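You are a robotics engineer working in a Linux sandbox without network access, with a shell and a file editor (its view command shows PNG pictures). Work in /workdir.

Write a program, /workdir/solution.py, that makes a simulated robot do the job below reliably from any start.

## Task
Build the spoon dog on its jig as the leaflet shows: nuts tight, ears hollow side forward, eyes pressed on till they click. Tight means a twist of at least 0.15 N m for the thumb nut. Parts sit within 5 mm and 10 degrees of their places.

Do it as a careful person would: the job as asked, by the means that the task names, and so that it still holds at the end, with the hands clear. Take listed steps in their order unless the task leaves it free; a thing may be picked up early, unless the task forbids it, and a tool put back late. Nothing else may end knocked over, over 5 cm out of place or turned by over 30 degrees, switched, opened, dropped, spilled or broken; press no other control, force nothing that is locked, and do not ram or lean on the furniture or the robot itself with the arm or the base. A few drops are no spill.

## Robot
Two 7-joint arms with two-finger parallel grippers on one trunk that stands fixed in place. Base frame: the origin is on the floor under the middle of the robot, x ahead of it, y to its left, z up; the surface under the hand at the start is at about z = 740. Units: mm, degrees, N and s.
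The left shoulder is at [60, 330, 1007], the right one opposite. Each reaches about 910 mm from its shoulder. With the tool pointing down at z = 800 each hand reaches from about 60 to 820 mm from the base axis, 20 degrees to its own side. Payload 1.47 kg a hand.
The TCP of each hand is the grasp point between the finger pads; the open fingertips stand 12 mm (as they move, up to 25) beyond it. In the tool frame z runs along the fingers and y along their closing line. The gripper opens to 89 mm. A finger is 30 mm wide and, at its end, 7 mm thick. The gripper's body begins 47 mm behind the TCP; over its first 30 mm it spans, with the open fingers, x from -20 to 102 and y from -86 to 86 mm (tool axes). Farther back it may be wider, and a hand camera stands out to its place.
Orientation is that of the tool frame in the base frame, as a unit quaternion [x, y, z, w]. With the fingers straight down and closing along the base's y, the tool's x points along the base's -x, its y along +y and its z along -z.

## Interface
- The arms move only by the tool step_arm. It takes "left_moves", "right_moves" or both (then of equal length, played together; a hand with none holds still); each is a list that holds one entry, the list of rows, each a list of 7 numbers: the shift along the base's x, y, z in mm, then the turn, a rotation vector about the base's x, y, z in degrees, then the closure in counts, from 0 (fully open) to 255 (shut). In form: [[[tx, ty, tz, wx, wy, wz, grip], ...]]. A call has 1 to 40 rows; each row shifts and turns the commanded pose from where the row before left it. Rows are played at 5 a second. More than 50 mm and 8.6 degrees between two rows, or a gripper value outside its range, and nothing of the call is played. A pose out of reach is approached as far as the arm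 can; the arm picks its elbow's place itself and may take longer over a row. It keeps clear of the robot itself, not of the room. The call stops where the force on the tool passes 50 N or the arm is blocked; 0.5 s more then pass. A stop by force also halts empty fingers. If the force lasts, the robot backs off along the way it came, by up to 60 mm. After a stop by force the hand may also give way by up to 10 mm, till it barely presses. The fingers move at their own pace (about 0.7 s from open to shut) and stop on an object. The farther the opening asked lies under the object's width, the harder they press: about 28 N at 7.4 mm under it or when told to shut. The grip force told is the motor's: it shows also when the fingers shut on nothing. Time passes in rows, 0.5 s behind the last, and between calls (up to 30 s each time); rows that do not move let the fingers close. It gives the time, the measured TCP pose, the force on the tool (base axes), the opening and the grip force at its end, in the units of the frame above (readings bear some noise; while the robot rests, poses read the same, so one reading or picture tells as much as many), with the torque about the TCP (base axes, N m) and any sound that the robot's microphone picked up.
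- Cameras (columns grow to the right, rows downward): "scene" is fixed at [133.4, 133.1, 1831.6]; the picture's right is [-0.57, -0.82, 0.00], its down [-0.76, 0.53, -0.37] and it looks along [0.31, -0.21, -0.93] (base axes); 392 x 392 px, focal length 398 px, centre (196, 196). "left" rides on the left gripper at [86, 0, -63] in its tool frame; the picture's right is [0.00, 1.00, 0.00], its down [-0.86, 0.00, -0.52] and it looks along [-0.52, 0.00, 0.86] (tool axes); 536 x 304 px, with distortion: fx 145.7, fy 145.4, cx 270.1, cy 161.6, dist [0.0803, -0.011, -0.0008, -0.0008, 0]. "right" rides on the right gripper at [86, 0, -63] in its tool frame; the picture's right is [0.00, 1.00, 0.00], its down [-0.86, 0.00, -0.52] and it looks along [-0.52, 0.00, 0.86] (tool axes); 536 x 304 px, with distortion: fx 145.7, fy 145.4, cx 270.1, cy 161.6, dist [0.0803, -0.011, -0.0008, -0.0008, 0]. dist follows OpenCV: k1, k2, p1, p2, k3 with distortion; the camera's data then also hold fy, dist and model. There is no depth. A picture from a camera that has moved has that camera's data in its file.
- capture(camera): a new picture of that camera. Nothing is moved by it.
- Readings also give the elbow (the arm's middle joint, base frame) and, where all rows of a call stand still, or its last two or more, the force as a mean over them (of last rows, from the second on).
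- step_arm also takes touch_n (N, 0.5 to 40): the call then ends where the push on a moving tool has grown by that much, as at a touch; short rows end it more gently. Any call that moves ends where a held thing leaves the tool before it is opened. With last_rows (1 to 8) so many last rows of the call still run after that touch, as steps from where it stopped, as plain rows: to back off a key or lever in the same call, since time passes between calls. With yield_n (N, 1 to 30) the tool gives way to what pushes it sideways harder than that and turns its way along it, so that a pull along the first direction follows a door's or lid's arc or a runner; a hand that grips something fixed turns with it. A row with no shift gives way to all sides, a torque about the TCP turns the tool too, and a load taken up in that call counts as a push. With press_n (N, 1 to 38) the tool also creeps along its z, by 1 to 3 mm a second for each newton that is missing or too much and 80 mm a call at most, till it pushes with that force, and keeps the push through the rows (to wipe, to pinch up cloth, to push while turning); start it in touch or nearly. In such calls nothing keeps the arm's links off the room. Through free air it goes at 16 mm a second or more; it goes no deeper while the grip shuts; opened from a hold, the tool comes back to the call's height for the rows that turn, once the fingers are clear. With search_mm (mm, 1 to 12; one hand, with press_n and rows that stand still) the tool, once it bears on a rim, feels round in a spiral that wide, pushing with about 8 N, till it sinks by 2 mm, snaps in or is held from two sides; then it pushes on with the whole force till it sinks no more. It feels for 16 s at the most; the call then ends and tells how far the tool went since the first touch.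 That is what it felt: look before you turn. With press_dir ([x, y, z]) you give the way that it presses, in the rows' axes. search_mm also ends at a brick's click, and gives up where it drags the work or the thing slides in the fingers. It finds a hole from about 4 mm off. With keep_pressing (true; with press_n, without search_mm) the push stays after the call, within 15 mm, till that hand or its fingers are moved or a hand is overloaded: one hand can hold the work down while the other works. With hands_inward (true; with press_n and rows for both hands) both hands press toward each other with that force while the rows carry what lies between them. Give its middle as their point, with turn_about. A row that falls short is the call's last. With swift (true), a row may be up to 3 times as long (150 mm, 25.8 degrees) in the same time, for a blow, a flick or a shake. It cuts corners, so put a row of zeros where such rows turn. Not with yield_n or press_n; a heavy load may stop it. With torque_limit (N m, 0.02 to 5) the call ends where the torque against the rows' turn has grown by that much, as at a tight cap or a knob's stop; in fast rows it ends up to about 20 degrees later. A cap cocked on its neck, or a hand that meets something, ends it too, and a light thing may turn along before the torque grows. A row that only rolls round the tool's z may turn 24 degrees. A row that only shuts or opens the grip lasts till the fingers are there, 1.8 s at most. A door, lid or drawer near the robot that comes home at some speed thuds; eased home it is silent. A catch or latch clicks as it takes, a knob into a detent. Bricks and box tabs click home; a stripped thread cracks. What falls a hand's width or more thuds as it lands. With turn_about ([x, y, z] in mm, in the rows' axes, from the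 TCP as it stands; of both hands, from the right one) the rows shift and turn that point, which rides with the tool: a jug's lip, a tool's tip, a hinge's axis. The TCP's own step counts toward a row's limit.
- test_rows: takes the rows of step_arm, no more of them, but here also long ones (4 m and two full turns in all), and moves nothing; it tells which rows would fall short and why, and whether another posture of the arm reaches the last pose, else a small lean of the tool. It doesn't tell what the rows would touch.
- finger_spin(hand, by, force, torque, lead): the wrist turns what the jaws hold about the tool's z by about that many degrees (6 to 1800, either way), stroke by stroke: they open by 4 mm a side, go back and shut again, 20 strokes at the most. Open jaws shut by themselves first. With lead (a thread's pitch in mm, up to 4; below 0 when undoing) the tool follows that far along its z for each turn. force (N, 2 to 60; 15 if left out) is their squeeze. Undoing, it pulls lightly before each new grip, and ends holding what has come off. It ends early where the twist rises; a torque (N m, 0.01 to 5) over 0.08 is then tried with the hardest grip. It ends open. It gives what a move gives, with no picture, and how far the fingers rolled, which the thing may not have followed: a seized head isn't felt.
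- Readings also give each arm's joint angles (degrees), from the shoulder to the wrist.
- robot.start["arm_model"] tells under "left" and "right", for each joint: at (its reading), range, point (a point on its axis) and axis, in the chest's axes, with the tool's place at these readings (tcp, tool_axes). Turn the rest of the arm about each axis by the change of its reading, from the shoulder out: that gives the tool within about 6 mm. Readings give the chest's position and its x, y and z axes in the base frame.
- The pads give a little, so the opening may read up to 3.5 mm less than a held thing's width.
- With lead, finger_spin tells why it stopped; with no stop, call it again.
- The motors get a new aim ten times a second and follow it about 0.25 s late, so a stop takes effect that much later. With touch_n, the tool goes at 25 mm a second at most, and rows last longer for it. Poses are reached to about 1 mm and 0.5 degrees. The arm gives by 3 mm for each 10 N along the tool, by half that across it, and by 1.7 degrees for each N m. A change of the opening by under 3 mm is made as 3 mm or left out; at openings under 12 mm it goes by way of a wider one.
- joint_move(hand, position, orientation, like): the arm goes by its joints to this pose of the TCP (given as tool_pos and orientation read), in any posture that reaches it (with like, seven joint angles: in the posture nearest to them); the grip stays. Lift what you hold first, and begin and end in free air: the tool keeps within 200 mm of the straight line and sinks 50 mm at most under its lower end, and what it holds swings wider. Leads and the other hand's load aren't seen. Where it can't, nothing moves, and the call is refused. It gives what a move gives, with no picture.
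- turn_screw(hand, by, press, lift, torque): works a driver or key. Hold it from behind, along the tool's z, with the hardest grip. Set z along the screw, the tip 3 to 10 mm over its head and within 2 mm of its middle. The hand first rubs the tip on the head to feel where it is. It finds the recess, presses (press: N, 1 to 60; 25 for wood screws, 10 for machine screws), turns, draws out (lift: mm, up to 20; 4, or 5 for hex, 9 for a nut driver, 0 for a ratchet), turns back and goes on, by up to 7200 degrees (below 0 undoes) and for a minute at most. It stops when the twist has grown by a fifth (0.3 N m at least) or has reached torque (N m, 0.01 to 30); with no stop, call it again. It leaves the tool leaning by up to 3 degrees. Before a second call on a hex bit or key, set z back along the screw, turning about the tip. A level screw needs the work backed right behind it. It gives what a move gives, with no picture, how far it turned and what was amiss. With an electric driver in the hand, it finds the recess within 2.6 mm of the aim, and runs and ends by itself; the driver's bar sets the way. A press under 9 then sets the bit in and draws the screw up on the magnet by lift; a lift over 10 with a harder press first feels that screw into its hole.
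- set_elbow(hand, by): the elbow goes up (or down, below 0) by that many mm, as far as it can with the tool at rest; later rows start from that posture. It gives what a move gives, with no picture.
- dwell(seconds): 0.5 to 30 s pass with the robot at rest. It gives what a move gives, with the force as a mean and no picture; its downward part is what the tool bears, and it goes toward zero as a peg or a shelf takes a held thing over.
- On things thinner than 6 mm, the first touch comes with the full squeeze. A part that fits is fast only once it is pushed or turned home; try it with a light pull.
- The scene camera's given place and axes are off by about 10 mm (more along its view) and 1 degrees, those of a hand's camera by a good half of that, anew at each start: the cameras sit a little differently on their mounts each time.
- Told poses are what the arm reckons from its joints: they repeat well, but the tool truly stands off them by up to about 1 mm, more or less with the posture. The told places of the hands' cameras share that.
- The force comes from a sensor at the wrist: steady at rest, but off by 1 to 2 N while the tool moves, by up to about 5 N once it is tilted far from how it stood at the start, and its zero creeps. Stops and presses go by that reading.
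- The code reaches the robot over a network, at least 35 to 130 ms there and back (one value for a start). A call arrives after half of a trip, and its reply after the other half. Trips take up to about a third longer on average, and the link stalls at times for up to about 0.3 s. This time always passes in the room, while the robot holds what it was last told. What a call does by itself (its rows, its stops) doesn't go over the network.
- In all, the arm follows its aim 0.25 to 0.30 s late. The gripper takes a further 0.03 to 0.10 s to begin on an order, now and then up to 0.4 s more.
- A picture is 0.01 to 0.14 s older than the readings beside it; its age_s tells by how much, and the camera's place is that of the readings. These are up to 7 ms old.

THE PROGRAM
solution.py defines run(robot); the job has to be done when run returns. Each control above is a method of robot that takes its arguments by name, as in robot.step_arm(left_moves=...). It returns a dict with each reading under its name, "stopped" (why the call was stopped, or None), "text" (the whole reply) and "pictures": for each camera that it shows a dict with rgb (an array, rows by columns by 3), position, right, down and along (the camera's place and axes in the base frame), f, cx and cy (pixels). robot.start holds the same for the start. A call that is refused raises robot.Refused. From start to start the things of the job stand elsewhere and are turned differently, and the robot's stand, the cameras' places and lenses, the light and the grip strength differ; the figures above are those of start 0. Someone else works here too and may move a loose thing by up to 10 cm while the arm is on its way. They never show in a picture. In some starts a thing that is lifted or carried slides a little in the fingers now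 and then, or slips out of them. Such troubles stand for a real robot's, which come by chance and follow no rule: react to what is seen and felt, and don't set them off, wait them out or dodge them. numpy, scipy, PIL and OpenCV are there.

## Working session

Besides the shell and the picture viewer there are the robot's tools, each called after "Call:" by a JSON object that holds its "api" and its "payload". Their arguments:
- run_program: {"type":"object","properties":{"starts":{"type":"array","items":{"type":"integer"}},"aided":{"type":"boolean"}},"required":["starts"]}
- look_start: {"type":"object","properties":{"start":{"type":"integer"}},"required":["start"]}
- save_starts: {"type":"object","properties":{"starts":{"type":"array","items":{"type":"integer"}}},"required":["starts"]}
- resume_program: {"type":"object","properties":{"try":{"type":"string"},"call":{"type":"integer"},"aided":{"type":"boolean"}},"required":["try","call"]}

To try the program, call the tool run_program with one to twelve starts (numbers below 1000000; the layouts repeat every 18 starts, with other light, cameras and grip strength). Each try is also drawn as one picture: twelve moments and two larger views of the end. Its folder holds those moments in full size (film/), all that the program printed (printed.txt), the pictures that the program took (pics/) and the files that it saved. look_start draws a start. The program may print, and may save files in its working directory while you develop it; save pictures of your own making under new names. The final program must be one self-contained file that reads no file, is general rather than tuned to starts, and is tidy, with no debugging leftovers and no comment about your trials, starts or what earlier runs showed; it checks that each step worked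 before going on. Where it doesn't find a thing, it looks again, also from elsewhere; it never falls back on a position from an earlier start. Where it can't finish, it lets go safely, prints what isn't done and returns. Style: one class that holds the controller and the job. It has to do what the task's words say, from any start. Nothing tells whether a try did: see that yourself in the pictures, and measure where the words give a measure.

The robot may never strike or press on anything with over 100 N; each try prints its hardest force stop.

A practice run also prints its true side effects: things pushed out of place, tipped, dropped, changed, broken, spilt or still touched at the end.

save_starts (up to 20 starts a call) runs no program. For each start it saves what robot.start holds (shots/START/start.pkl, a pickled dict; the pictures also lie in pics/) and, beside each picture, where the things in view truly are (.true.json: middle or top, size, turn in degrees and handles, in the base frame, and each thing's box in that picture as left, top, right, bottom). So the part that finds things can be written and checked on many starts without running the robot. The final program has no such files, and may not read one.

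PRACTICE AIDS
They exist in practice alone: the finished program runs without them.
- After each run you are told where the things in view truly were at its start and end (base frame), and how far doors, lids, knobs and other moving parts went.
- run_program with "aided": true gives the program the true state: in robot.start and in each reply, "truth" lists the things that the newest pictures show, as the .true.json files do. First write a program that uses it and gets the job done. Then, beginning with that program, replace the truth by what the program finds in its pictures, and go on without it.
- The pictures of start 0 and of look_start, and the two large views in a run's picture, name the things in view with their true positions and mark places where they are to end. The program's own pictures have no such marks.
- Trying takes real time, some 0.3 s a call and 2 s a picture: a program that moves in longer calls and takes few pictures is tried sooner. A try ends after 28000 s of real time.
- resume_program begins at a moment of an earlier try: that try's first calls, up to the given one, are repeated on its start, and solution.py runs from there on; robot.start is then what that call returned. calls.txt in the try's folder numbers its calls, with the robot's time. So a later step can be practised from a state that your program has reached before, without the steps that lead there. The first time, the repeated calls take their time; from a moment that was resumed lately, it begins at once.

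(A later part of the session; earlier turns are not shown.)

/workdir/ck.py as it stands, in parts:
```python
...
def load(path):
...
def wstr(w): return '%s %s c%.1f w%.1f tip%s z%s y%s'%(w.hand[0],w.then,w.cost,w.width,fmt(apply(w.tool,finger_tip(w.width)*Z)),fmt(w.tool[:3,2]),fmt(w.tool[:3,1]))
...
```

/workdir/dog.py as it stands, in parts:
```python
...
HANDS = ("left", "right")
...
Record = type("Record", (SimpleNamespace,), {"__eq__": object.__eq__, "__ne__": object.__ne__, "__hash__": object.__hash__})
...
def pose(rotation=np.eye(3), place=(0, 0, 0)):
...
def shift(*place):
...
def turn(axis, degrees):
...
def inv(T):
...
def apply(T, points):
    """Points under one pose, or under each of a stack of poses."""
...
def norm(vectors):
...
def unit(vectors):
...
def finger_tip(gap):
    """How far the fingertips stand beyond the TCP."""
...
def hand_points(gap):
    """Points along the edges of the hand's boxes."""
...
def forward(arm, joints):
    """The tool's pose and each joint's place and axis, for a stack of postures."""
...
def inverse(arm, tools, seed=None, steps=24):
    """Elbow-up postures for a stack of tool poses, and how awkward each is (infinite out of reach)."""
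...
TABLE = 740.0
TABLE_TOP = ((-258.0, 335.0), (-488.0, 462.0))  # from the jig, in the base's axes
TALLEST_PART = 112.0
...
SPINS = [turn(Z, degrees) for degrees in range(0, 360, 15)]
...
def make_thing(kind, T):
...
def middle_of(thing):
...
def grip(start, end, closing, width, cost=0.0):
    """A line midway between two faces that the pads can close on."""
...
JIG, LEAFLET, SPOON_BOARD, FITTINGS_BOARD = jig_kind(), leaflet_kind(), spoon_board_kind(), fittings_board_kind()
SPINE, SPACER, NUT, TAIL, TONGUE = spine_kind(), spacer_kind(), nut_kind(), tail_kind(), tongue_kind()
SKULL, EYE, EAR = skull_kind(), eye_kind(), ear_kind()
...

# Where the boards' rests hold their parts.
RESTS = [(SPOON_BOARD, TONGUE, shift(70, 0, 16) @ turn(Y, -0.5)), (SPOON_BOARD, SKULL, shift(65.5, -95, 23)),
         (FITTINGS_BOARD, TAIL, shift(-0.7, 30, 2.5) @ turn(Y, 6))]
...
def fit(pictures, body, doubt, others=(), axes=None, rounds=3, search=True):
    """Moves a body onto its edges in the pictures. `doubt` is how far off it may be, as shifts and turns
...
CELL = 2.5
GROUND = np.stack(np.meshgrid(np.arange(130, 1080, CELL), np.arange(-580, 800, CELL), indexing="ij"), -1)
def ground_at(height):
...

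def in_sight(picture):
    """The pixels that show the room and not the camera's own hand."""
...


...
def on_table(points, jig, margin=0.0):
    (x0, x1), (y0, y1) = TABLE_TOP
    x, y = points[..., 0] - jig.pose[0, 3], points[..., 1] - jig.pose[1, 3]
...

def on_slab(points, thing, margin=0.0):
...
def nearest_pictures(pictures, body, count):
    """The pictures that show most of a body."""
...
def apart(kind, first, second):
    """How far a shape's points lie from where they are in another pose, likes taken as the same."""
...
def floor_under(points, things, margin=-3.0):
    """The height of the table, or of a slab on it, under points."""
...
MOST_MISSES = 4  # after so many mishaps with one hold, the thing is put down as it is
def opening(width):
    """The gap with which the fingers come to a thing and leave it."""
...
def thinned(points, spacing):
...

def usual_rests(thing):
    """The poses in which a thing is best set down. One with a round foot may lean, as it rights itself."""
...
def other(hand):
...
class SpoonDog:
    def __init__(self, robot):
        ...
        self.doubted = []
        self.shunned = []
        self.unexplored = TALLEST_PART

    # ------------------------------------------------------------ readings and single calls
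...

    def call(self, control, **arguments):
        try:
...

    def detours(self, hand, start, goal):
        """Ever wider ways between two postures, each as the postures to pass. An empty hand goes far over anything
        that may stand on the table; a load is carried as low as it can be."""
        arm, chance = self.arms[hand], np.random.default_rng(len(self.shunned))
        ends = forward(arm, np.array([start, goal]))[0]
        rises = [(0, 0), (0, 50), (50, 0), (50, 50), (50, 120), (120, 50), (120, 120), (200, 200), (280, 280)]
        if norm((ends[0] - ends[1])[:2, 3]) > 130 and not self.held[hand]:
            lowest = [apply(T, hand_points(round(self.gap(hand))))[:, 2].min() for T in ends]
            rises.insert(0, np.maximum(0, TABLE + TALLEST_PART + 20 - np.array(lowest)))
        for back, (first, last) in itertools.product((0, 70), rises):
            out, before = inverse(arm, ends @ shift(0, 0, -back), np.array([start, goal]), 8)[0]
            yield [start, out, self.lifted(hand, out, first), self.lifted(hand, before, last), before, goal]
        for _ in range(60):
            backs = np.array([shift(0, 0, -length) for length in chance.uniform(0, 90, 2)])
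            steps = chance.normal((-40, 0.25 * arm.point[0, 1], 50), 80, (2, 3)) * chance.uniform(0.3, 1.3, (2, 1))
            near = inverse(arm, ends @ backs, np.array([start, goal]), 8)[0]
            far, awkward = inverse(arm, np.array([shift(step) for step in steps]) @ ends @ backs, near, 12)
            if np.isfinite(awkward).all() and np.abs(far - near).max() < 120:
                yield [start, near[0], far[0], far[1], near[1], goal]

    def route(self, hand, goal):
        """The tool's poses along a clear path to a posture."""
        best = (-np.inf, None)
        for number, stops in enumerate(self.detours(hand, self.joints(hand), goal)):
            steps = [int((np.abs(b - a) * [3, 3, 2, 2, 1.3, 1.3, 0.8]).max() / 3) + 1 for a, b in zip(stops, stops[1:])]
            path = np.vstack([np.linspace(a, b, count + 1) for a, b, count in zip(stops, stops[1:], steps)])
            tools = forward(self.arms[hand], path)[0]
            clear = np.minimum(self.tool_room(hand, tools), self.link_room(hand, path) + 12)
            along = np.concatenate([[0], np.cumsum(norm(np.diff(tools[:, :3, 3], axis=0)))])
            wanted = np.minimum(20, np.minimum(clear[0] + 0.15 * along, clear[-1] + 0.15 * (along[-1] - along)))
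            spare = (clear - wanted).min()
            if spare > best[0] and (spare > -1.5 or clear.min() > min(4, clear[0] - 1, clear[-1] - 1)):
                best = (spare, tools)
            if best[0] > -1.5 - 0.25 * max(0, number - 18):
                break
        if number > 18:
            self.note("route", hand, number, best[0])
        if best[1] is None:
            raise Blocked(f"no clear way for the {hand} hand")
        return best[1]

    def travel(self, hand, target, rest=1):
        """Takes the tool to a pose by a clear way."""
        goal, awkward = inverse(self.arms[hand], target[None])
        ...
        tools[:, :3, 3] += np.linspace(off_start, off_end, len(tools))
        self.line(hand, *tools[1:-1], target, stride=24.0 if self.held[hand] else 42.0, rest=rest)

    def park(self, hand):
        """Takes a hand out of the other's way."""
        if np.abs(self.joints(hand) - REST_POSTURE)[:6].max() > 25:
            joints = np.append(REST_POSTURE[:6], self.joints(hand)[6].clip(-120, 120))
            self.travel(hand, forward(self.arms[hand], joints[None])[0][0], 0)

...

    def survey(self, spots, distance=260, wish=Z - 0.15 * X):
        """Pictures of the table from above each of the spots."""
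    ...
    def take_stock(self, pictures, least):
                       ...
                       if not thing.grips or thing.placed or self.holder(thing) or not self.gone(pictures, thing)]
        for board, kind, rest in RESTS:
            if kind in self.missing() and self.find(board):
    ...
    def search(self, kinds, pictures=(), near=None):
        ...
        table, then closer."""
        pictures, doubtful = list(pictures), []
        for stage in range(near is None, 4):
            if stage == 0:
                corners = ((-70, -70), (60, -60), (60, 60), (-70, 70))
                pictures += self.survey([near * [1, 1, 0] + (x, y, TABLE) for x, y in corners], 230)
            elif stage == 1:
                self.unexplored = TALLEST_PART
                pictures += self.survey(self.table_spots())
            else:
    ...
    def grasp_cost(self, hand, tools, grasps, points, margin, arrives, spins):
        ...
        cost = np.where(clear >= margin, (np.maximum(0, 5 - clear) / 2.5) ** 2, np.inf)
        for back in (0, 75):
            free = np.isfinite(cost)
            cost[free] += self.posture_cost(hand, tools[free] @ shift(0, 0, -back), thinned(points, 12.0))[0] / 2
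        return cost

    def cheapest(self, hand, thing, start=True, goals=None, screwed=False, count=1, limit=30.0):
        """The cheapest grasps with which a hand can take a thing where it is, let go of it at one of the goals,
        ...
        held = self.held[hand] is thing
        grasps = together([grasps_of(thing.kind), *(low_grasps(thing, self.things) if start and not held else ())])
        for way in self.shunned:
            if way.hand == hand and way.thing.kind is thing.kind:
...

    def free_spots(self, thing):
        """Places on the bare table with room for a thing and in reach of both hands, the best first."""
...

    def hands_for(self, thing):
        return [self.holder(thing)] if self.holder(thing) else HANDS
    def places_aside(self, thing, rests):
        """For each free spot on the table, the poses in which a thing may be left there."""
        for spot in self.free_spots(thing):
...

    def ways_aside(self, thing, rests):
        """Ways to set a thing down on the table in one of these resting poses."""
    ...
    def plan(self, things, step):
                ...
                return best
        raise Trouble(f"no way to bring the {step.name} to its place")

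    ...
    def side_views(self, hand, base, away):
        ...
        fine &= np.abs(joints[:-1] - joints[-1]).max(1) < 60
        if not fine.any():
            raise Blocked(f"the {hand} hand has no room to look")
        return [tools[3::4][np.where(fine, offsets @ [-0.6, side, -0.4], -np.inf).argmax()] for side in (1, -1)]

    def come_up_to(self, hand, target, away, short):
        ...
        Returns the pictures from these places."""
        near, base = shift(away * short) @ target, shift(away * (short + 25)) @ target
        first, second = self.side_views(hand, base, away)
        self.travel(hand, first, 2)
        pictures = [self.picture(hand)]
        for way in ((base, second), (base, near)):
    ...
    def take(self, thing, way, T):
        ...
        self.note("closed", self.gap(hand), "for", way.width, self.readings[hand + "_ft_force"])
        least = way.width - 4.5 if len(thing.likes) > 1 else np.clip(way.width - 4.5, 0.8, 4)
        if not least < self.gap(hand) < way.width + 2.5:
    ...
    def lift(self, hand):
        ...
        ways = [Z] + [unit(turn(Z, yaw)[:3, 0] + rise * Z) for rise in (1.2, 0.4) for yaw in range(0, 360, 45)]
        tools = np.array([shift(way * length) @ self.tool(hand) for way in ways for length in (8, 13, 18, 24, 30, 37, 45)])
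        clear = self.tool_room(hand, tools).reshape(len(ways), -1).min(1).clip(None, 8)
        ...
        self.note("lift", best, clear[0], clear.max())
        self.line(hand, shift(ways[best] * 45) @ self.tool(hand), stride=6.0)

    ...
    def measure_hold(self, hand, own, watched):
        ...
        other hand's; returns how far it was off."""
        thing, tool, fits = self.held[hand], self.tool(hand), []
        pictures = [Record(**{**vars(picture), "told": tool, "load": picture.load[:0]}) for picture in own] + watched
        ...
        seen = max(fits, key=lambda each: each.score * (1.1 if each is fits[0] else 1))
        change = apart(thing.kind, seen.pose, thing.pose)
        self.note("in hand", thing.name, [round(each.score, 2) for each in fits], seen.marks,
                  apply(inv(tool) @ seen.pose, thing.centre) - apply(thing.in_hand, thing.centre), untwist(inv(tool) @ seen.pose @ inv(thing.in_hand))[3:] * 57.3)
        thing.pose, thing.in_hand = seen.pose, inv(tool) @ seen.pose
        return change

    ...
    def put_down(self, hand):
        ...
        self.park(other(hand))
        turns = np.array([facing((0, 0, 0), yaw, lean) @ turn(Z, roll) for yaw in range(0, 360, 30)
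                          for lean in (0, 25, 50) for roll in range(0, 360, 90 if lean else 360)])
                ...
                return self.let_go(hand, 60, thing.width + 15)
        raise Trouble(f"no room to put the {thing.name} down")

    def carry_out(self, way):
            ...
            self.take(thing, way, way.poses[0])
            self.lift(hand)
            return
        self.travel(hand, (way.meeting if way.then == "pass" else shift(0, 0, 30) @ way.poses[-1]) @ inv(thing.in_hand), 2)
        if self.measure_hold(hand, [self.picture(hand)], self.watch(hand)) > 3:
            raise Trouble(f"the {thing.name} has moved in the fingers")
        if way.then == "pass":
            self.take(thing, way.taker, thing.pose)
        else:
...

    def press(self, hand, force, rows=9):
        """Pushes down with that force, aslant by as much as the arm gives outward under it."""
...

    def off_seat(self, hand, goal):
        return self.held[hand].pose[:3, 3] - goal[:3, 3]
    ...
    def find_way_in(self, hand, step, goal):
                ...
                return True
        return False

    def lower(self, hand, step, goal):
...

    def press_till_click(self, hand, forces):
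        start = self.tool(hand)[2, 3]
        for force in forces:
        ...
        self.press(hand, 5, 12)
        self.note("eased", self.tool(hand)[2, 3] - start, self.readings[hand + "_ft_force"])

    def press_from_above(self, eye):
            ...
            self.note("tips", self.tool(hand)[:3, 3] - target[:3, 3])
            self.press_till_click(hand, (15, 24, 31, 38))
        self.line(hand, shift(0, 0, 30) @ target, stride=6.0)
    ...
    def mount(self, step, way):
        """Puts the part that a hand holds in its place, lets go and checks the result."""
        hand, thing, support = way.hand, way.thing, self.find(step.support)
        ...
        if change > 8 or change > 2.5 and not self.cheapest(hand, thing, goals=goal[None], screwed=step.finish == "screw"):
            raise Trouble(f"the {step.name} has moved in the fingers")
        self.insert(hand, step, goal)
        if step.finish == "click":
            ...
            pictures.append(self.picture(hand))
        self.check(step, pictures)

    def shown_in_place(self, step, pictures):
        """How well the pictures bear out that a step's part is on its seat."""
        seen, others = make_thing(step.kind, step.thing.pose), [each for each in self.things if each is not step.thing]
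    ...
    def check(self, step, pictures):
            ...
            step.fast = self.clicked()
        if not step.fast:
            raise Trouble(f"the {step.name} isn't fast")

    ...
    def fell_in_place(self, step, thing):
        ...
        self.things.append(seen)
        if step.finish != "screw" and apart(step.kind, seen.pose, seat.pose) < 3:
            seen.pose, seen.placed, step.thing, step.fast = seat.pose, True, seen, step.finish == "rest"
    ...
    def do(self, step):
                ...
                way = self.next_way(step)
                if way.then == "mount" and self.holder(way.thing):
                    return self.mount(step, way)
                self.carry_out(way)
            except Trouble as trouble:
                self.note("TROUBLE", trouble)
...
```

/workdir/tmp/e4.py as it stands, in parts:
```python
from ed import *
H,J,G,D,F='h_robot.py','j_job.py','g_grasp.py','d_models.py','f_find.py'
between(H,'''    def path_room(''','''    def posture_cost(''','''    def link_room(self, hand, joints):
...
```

```bash
cd /workdir && cp tmp/sol_dev.py solution.py && cat > tmp/e5.py <<'EOF'
from ed import *
H,J,G,D,F,P='h_robot.py','j_job.py','g_grasp.py','d_models.py','f_find.py','i_plan.py'
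# elbow
sub(H,'''stride=24.0 if self.held[hand] else 42.0, rest=rest)
''','''stride=24.0 if self.held[hand] else 42.0, rest=rest)
        planned, elbow = forward(self.arms[hand], np.array([goal[0], self.joints(hand)]))[1][:, 3]
        if norm(planned - elbow) > 60 and planned[2] - elbow[2] > 10:
            self.call("set_elbow", hand=hand, by=planned[2] - elbow[2])
            self.note("elbow", hand, planned - elbow, planned - forward(self.arms[hand], self.joints(hand)[None])[1][0, 3], (inv(target) @ self.tool(hand))[:3, 3])
            self.line(hand, target, rest=rest)
''')
sub(H,'''"""Takes the tool to a pose by a clear way."""''','''"""Takes the tool to a pose by a clear way, and the elbow up to where it was planned."""''')
sub(H,'''    def call(self, control''','''    def force(self, hand):
        return np.array(self.readings[hand + "_ft_force"], float)

    def call(self, control''')
# low carrying
between(H,'''    def detours(''','''    def travel(''','''    def detours(self, hand, start, goal):
        """Ways between two postures, each as the postures to pass: first straight or over the things, where an empty
        hand clears all that may stand on the table, then round them. A load may also keep low till it is near."""
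        arm, chance = self.arms[hand], np.random.default_rng(len(self.shunned))
        ends = forward(arm, np.array([start, goal]))[0]
        span = (ends[1] - ends[0])[:3, 3] * [1, 1, 0]
        rises = [(0, 0), (0, 50), (50, 0), (50, 50), (50, 120), (120, 50), (120, 120), (200, 200), (280, 280)]
        if norm(span) > 130 and not self.held[hand]:
            lowest = [apply(T, hand_points(round(self.gap(hand))))[:, 2].min() for T in ends]
            rises.insert(0, np.maximum(0, TABLE + TALLEST_PART + 20 - np.array(lowest)))
        for back, (first, last) in itertools.product((0, 70), rises):
            out, before = inverse(arm, ends @ shift(0, 0, -back), np.array([start, goal]), 8)[0]
            yield [start, out, self.lifted(hand, out, first), self.lifted(hand, before, last), before, goal]
        for short, side, rise in itertools.product((100, 190), (0, -90, 90), (8, 35)) if self.held[hand] else ():
            if norm(span) > short + 40:
                move = span - short * unit(span) + side * np.cross(Z, unit(span)) + rise * Z
                moves = np.outer([0.25, 0.5, 0.75, 1, 1], move) + np.outer([0.6, 0.4, 0.2, 0, 0], rise * Z)
                moves[-1, 2] = max(rise, (ends[1] - ends[0])[2, 3])
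                passed, awkward = inverse(arm, np.array([shift(move) for move in moves]) @ ends[0], start, 14)
                if np.isfinite(awkward).all() and np.abs(np.diff([start, *passed], axis=0)).max() < 60:
                    yield [start, *passed, goal]
        for _ in range(60):
            backs = np.array([shift(0, 0, -length) for length in chance.uniform(0, 90, 2)])
            steps = chance.normal((-40, 0.25 * arm.point[0, 1], 50), 80, (2, 3)) * chance.uniform(0.3, 1.3, (2, 1))
            near = inverse(arm, ends @ backs, np.array([start, goal]), 8)[0]
            far, awkward = inverse(arm, np.array([shift(step) for step in steps]) @ ends @ backs, near, 12)
            if np.isfinite(awkward).all() and np.abs(far - near).max() < 120:
                yield [start, near[0], far[0], far[1], near[1], goal]

    def path_through(self, hand, stops):
        """The postures and tool poses on the way through some postures, and how far the tool has come at each."""
        steps = [int((np.abs(b - a) * [3, 3, 2, 2, 1.3, 1.3, 0.8]).max() / 3) + 1 for a, b in zip(stops, stops[1:])]
        joints = np.vstack([np.linspace(a, b, count + 1) for a, b, count in zip(stops, stops[1:], steps)])
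        tools = forward(self.arms[hand], joints)[0]
        along = np.concatenate([[0], np.cumsum(norm(np.diff(tools[:, :3, 3], axis=0)))])
        return Record(joints=joints, tools=tools, along=along,
                      height=(np.diff(along) * (tools[1:, 2, 3] - TABLE)).sum())

    def route(self, hand, goal):
        """The tool's poses along a clear path to a posture; with a load, along the lowest."""
        paths = (self.path_through(hand, stops) for stops in self.detours(hand, self.joints(hand), goal))
        if self.held[hand]:
            paths = itertools.chain(sorted(itertools.islice(paths, 30), key=lambda path: path.height), paths)
        best = (-np.inf, None)
        for number, path in enumerate(paths):
            clear = np.minimum(self.tool_room(hand, path.tools), self.link_room(hand, path.joints) + 12)
            wanted = np.minimum(clear[0] + 0.15 * path.along, clear[-1] + 0.15 * (path.along[-1] - path.along))
            spare = (clear - wanted.clip(None, 20)).min()
            if spare > best[0] and (spare > -1.5 or clear.min() > min(4, clear[0] - 1, clear[-1] - 1)):
                best = (spare, path.tools)
            if best[0] > -1.5 - 0.25 * max(0, number - 24):
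                break
        if number > 24 or self.held[hand]:
            self.note("route", hand, number, best[0], "" if best[1] is None else best[1][::len(best[1]) // 8 + 1, 2, 3].round() - TABLE)
        if best[1] is None:
            raise Blocked(f"no clear way for the {hand} hand")
        return best[1]

''')
# racks
between(D,'''# Where the boards' rests hold''',None,'''# Where the boards' rests hold their parts, and how these may lean there.
RACKS = [(SPOON_BOARD, TONGUE, shift(70, 0, 16), [-0.5]), (SPOON_BOARD, SKULL, shift(65.5, -95, 23), [0])]
RACKS += [(FITTINGS_BOARD, kind, shift(x, 30, 2.4), [6, 0, -6]) for kind, x in ((TAIL, -0.5), (EAR, -50.3), (EAR, -100.3))]
RACKS += [(FITTINGS_BOARD, SPACER, shift(x, 30, 6.3), [0]) for x in (60, 105)]
''')
between(H,'''        for board, kind, rest in RESTS:''','''        (x0, x1), (y0, y1) = TABLE_TOP''','''        for board, kind, place, leans in RACKS:
            if kind in self.missing() and self.find(board):
                fits = [make_thing(kind, self.find(board).pose @ place @ turn(Y, lean)) for lean in leans]
                if all(norm(middle_of(fits[0]) - middle_of(each)) > 15 for each in self.things if each.kind is kind):
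                    close, doubt = nearest_pictures(pictures, fits[0], 4), np.array([1.3, 1.3, 0.5, 1.5, 1.5, 1.5])
                    for thing in fits:
                        thing.score, thing.racked = fit(close, thing, doubt, self.things), True
                    self.things += [thing for thing in [max(fits, key=lambda thing: thing.score)] if thing.score > 0.33]
''')
# surveys from varying sides
sub(H,'''def survey(self, spots, distance=260, wish=Z - 0.15 * X):''','''def survey(self, spots, distance, wish):''')
sub(H,'''        pictures, doubtful = list(pictures), []
''','''        pictures, doubtful = list(pictures), []
        above = Z + 0.3 * (self.searches > 0) * turn(Z, 110 * self.searches)[:3, 0] - 0.15 * X
        self.searches += 1
''')
sub(H,'''for x, y in corners], 230)''','''for x, y in corners], 230, above)''')
sub(H,'''self.survey(self.table_spots())''','''self.survey(self.table_spots(), 260, above)''')
sub(H,'''        self.shunned = []
''','''        self.shunned = []
        self.searches = 0
''')
# plan: soft reach, free spots, rough grasps
between(P,'''        for back in (0, 75):''','''        return cost
''','''        for move, worst in ((0, np.inf), (30, np.inf), (75, 5.0)):
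            free = np.isfinite(cost)
            moved = shift(0, 0, min(move, 50)) @ tools[free] if arrives and move == 30 else tools[free] @ shift(0, 0, -move)
            cost[free] += np.minimum(self.posture_cost(hand, moved, thinned(points, 12.0))[0] / 3, worst)
''')
sub(P,'''shift(0, 0, min(move, 50)) @ tools[free] if arrives and move == 30''','''shift(0, 0, 45) @ tools[free] if arrives and move == 30''')
sub(P,'''screwed=False, count=1, limit=30.0):''','''screwed=False, count=1, limit=30.0, rough=False):''')
sub(P,'''        grasps = together([grasps_of(thing.kind), *(low_grasps(thing, self.things) if start and not held else ())])
''','''        more = (rough_grasps if rough else low_grasps)(thing, self.things) if start and not held else ()
        grasps = together([grasps_of(thing.kind), *more])
''')
between(P,'''    def free_spots(''','''    def hands_for(''','''    def free_ground(self, thing):
        """For each cell of the ground, how far it is from the other things and from the table's rim."""
        ground = ground_at(TABLE)
        free = on_table(ground, self.jig, 20) & ~on_slab(ground, self.jig, -25) & (ground[..., 0] < self.jig.pose[0, 3] + 100)
        for each in self.things:
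            if each.slab:
                free &= ~on_slab(ground, each)
            elif each is not thing:
                free[ground_cells(apply(each.pose, each.points))] = False
        return cv2.distanceTransform(np.uint8(free), cv2.DIST_L2, 5) * CELL

''')
between(P,'''        """For each free spot on the table, the poses''','''    def ways_aside(''','''        """For the three best free spots on the table, the poses in which a thing may be left there."""
        room = self.free_ground(thing)
        spots = ground_at(TABLE)[::6, ::6][room[::6, ::6] > 12]
        poses = np.array([spin @ shift(-apply(rest, thing.middle) * [1, 1, 0]) @ rest for rest in rests for spin in SPINS[::2]])
        shapes = apply(poses, thinned(thing.points, 6 + thing.radius / 4))
        free = np.array([room[ground_cells(shapes + spot)].min(1) for spot in spots]).reshape(-1, len(poses))
        stretch = np.max([norm((spots - arm.point[0])[:, :2]) for arm in self.arms.values()], 0)
        worth = np.percentile(free, 80, axis=1).clip(0, 60) + free.max(1).clip(0, 25)
        worth -= 0.3 * np.maximum(stretch - 580, 0) + 0.3 * np.maximum(330 - spots[:, 0], 0)
        worth[free.max(1) < 8] = -np.inf
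        for _ in range(3):
            if np.isfinite(worth).any():
                best = worth.argmax()
                worth[norm(spots - spots[best]) < 60] = -np.inf
                yield shift(spots[best] + Z) @ poses[free[best] >= min(20, 0.7 * free[best].max())]

''')
sub(F,'''def in_sight(''','''def ground_cells(points):
    """The rows and columns of the ground's cells under points."""
    cells = np.int32((points[..., :2] - GROUND[0, 0]) / CELL + 0.5).clip(0, np.array(GROUND.shape[:2]) - 1)
    return cells[..., 0], cells[..., 1]


def in_sight(''')
sub(P,'''        raise Trouble(f"no way to bring the {step.name} to its place")''','''        return self.way_out(things[0])

    def way_out(self, thing):
        """A way to take a thing anyhow from where it lies ill, and to put it down elsewhere."""
        ways = [way for hand in HANDS for way in self.cheapest(hand, thing, rough=True)] if not self.holder(thing) else []
        if not ways:
            raise Lost(thing, f"there is no way to bring the {thing.name} to its place")
        way = min(ways, key=lambda way: way.cost)
        way.then = "put down"
        return way''')
sub(G,'''def usual_rests(''','''def rough_grasps(thing, things):
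    """More grasps for a thing where it lies, across any part that the fingers can straddle. It may turn in them."""
    points = apply(thing.pose, thinned(thing.points, 2.5))
    leans = [np.eye(4)] + [turn(Z, yaw) @ turn(Y, lean) @ turn(Z, -yaw) for lean in (22, 44) for yaw in range(0, 360, 60)]
    turns = np.array([lean @ turn(Z, yaw) @ turn(X, 180) for lean in leans for yaw in range(0, 360, 20)])
    corners = np.array([(x, y, finger_tip(10)) for x in (-15, 15) for y in (-14, 14)])
    for spot in thinned(points, 8 + thing.radius / 8):
        tools = shift(spot) @ turns @ shift(0, 0, 5 - finger_tip(10))
        tips = apply(tools, corners)
        tools[:, 2, 3] += np.maximum(0, 1.2 + floor_under(tips, things) - tips[..., 2]).max(1)
        x, y, z = np.moveaxis(apply(inv(tools), points[norm(points - spot) < 60]), -1, 0)
        between = (np.abs(x) < 16) & (np.abs(y) < 30) & (z < finger_tip(10))
        held = (between & (np.abs(x) < 12) & (z < finger_tip(10) - 1.5)).sum(1) > 5
        low, high = np.where(between, y, 30).min(1), np.where(between, y, -30).max(1)
        tools[:, :3, 3] += tools[:, :3, 1] * (low + high)[:, None] / 2
        for width in (6, 12, 20, 28):
            fits = held & (high - low <= width) & (high - low > width - 8)
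            if fits.any():
                site = Record(line=apply(inv(thing.pose), spot[None]), width=width)
                cost = 5 + width / 6 + norm(spot - points.mean(0)) / 30
                yield usable(thing.kind, site, inv(thing.pose) @ tools[fits], np.full(fits.sum(), cost))


def usual_rests(''')
# job
sub(J,'''        if not fine.any():
            raise Blocked(f"the {hand} hand has no room to look")
''','''        if not fine.any():
            return base, base
''')
sub(J,'''        near, base = shift(away * short) @ target, shift(away * (short + 25)) @ target
''','''        near, base = shift(away * short) @ target, shift(away * (short + 25)) @ target
        if np.isinf(inverse(self.arms[hand], base[None])[1][0]):
            base = near
''')
sub(J,'''else np.clip(way.width - 4.5, 0.8, 4)''','''else 0.8''')
sub(J,'''for length in (8, 13, 18, 24, 30, 37, 45)])''','''for length in (8, 13, 18, 24, 30, 37, 45)])''')
sub(J,'''shift(ways[best] * 45) @ self.tool(hand), stride=6.0)''','''shift(ways[best] * (18 if clear[0] > 6 else 45)) @ self.tool(hand), stride=6.0)''')
between(J,'''        thing, tool, fits = self.held[hand], self.tool(hand), []''','''        change = apart(thing.kind, seen.pose, thing.pose)''','''        thing, tool = self.held[hand], self.tool(hand)
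        pictures = [Record(**{**vars(picture), "told": tool, "load": picture.load[:0]}) for picture in own] + watched
        axes, others = tool @ shift(apply(thing.in_hand, thing.centre)), self.beside(thing)

        def refit(T, doubt=(0.8, 0.5, 0.8, 1.5, 2, 1.5)):
            guess = make_thing(thing.kind, T)
            guess.score = fit(pictures, guess, np.array(doubt), others, axes, rounds=4)
            return guess

        seen = refit(thing.pose)
        scores = [seen.score]
        for drop, swing in sorted(itertools.product((0, 7, 14, 21), (0, -10, 10, -20, 20, -30, 30)), key=norm):
            slide = shift(drop * thing.down) @ turn(Y, np.degrees(swing / max(thing.radius, 40)))
            guess = refit(axes @ slide @ inv(axes) @ thing.pose, (1.5, 0.6, 3, 2.5, 7, 4))
            scores.append(guess.score)
            if guess.score > 1.1 * seen.score:
                seen = refit(guess.pose)
            if seen.score > 0.5 or not watched:
                break
''')
sub(J,'''[round(each.score, 2) for each in fits], seen.marks,
                  apply(inv(tool)''','''scores[:6], len(scores), seen.score, seen.marks,
                  apply(inv(tool)''')
sub(J,'''        thing.pose, thing.in_hand = seen.pose, inv(tool) @ seen.pose
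''','''        if seen.score < 0.3:
            thing.misses += 1
            raise Trouble(f"the {thing.name} can't be made out in the fingers")
        thing.pose, thing.in_hand = seen.pose, inv(tool) @ seen.pose
        thing.misses += 0.4 * (change > 3)
''')
between(J,'''        turns = np.array([facing((0, 0, 0), yaw, lean) @ turn(Z, roll)''','''        raise Trouble(f"no room to put''','''        turns = np.array([facing((0, 0, 0), 0, lean) @ turn(Z, roll) for lean in (0, 25, 50)
                          for roll in range(0, 360, 90 if lean else 360)])
        riding = np.concatenate([apply(thing.in_hand, thing.points), hand_points(round(self.gap(hand)))])
        turns[:, 2, 3] = 30 - apply(turns, riding)[..., 2].min(1)
        points = thinned(self.obstacles(hand, with_other=False), 8.0)
        for goals in self.places_aside(thing, turns @ thing.in_hand):
            tools = goals @ inv(thing.in_hand)
            cost = self.posture_cost(hand, tools, points)[0] + apply(goals, thing.middle[None])[:, 0, 2] / 6
            cost[np.minimum(self.tool_room(hand, tools), self.tool_room(hand, shift(0, 0, -22) @ tools) + 5) < 10] = np.inf
            if np.isfinite(cost).any():
                self.travel(hand, tools[cost.argmin()])
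                self.feel(hand, shift(0, 0, -60) @ self.tool(hand), 3.0, 3.0)
                return self.let_go(hand, 60, thing.width + 15)
''')
sub(J,'''            self.lift(hand)
            return
''','''            thing.misses = MOST_MISSES * (way.then == "put down")
            return self.lift(hand)
''')
sub(J,'''            raise Trouble(f"the {thing.name} has moved in the fingers")
        if way.then == "pass":''','''            return
        if way.then == "pass":''')
sub(J,'''            raise Trouble(f"the {step.name} has moved in the fingers")
''','''            return False
''')
sub(J,'''        self.check(step, pictures)

''','''        self.check(step, pictures)
        return True

''')
sub(J,'''        """Puts the part that a hand holds in its place, lets go and checks the result."""''','''        """Puts the part that a hand holds in its place, lets go and checks the result. Tells if it did: a part
        that has moved much in the fingers needs a new plan."""''')
sub(J,'''                if way.then == "mount" and self.holder(way.thing):
                    return self.mount(step, way)
                self.carry_out(way)
''','''                if way.then != "mount" or not self.holder(way.thing):
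                    self.carry_out(way)
                elif self.mount(step, way):
                    return
''')
# pressing
between(J,'''    def press(self, hand''','''    def off_seat(''','''    def press(self, hand, force, rows=9, aside=(0, 0)):
        """Pushes down with that force, aslant by as much as the arm gives outward under it, and moves aside."""
        outward = unit((self.tool(hand)[:3, 3] - self.arms[hand].point[0]) * [1, 1, 0])
        self.play(hand, [[*np.divide(aside, 3), 0, 0, 0, 0, self.grip[hand]]] * 3 + self.still(hand, rows - 3),
                  press_n=force, press_dir=unit(-Z - 0.26 * outward).tolist())

''')
between(J,'''        start = self.tool(hand)[2, 3]''','''        self.note("eased"''','''        """Presses ever harder, and gives way to the sideways force, which would cock an eye on its pin."""
        start, zero, given = self.tool(hand)[2, 3], self.force(hand), np.zeros(2)
        for force in forces:
            if not self.clicked() and start - self.tool(hand)[2, 3] < 3:
                aside = 0.7 * (self.force(hand) - zero)[:2].clip(-4, 4)
                self.press(hand, force, aside=aside)
                given += aside
                self.note("press", force, self.tool(hand)[2, 3] - start, self.force(hand) - zero)
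        self.press(hand, 5, 12, -given)
''')
sub(J,'''(15, 24, 31, 38))''','''(15, 22, 28, 33, 38, 38))''')
sub(J,'''        if not step.fast:
            raise Trouble(f"the {step.name} isn't fast")''','''        if step.finish == "screw" and not step.fast:
            step.fast = self.tighten_again(thing)
        if not step.fast:
            if step.finish == "click":
                thing.pose, thing.placed, step.thing = shift(0, 0, 1.2) @ thing.pose, False, None
            raise Trouble(f"the {step.name} isn't fast")''')
sub(J,'''    def press_till_click(''','''    def tighten_again(self, nut):
        """Goes back to a nut on its stud, spins it on and tells whether it got tight."""
        ways = [way for hand in HANDS for way in self.cheapest(hand, nut, False, nut.pose @ nut.likes, True)]
        if not ways:
            return False
        way = min(ways, key=lambda way: way.cost)
        target = way.poses[0] @ way.tool
        self.park(other(way.hand))
        self.set_gap(way.hand, opening(way.width))
        pictures = self.come_up_to(way.hand, target, Z, 30)
        fits = [make_thing(NUT, shift(0, 0, rise) @ nut.pose) for rise in (0, 4, 8)]
        seen = max(fits, key=lambda each: fit(pictures, each, np.array([2, 2, 2, 0.5, 0.5, 1]), self.beside(nut)))
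        self.feel(way.hand, shift(middle_of(seen) - middle_of(nut)) @ target, 5.0, 3.0)
        self.set_gap(way.hand, 0.0)
        tight = self.tighten(way.hand)
        self.let_go(way.hand, 35, way.width)
        return tight

    def press_till_click(''')
sub(J,'''        if step.finish != "screw" and apart(step.kind, seen.pose, seat.pose) < 3:''','''        if apart(step.kind, seen.pose, seat.pose) < (step.entry if step.finish == "screw" else 3):''')
EOF
./py tmp/e5.py && ./rs && grep -n "RESTS\|free_spots" *.py src/*.py tmp/p1.py tmp/det.py | grep -v "^dog.py" ; cat > tmp/v5.py <<'EOF'
from ck import *
import time
for c in ('022_start5/c141','022_start10/c131'):
    d=load(f'runs/{c}.pkl'); t0=time.time()
    try: w=d.next_way(d.step); print(wstr(w),time.time()-t0)
    except Trouble as e: print(e,time.time()-t0)
    t=d.find(SPINE)
    for g in d.places_aside(t,t.rests[1:3]): print(len(g),apply(g[0],t.middle))
EOF
./py tmp/v5.py
```

```text
tmp/det.py:11:    for bk,k,T in RESTS:
l mount c13.8 w8.8 tip[47.5 0.1 -1.7] z[-0.4 -0.0 -0.9] y[-0.0 -1.0 0.0] 3.173741102218628
1 [430.   35.  757.5]
2 [400.   95.  757.5]
1 [ 565.  -235.   757.5]
l put down c8.2 w12.0 tip[-36.2 2.8 23.4] z[0.2 0.8 0.6] y[0.6 -0.5 0.6] 4.300933361053467
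7 [505.  245.  757.5]
3 [520.  185.  757.5]
1 [670.  -85.  757.5]
```

```bash
cd /workdir && ls && wc -l src/*.py
```

```text
__pycache__
bak
build.py
ck.py
cl
dev.py
dog.py
ed.py
harness.py
kin.py
lg
lib.py
mock.py
pics
py
rs
runs
shots
solution.py
src
start0
stat.py
tmp
    78 src/a_head.py
   103 src/b_mesh.py
   177 src/c_hand.py
   210 src/d_models.py
   296 src/e_fit.py
   414 src/f_find.py
   154 src/g_grasp.py
   491 src/h_robot.py
   215 src/i_plan.py
   548 src/j_job.py
  2686 total
```

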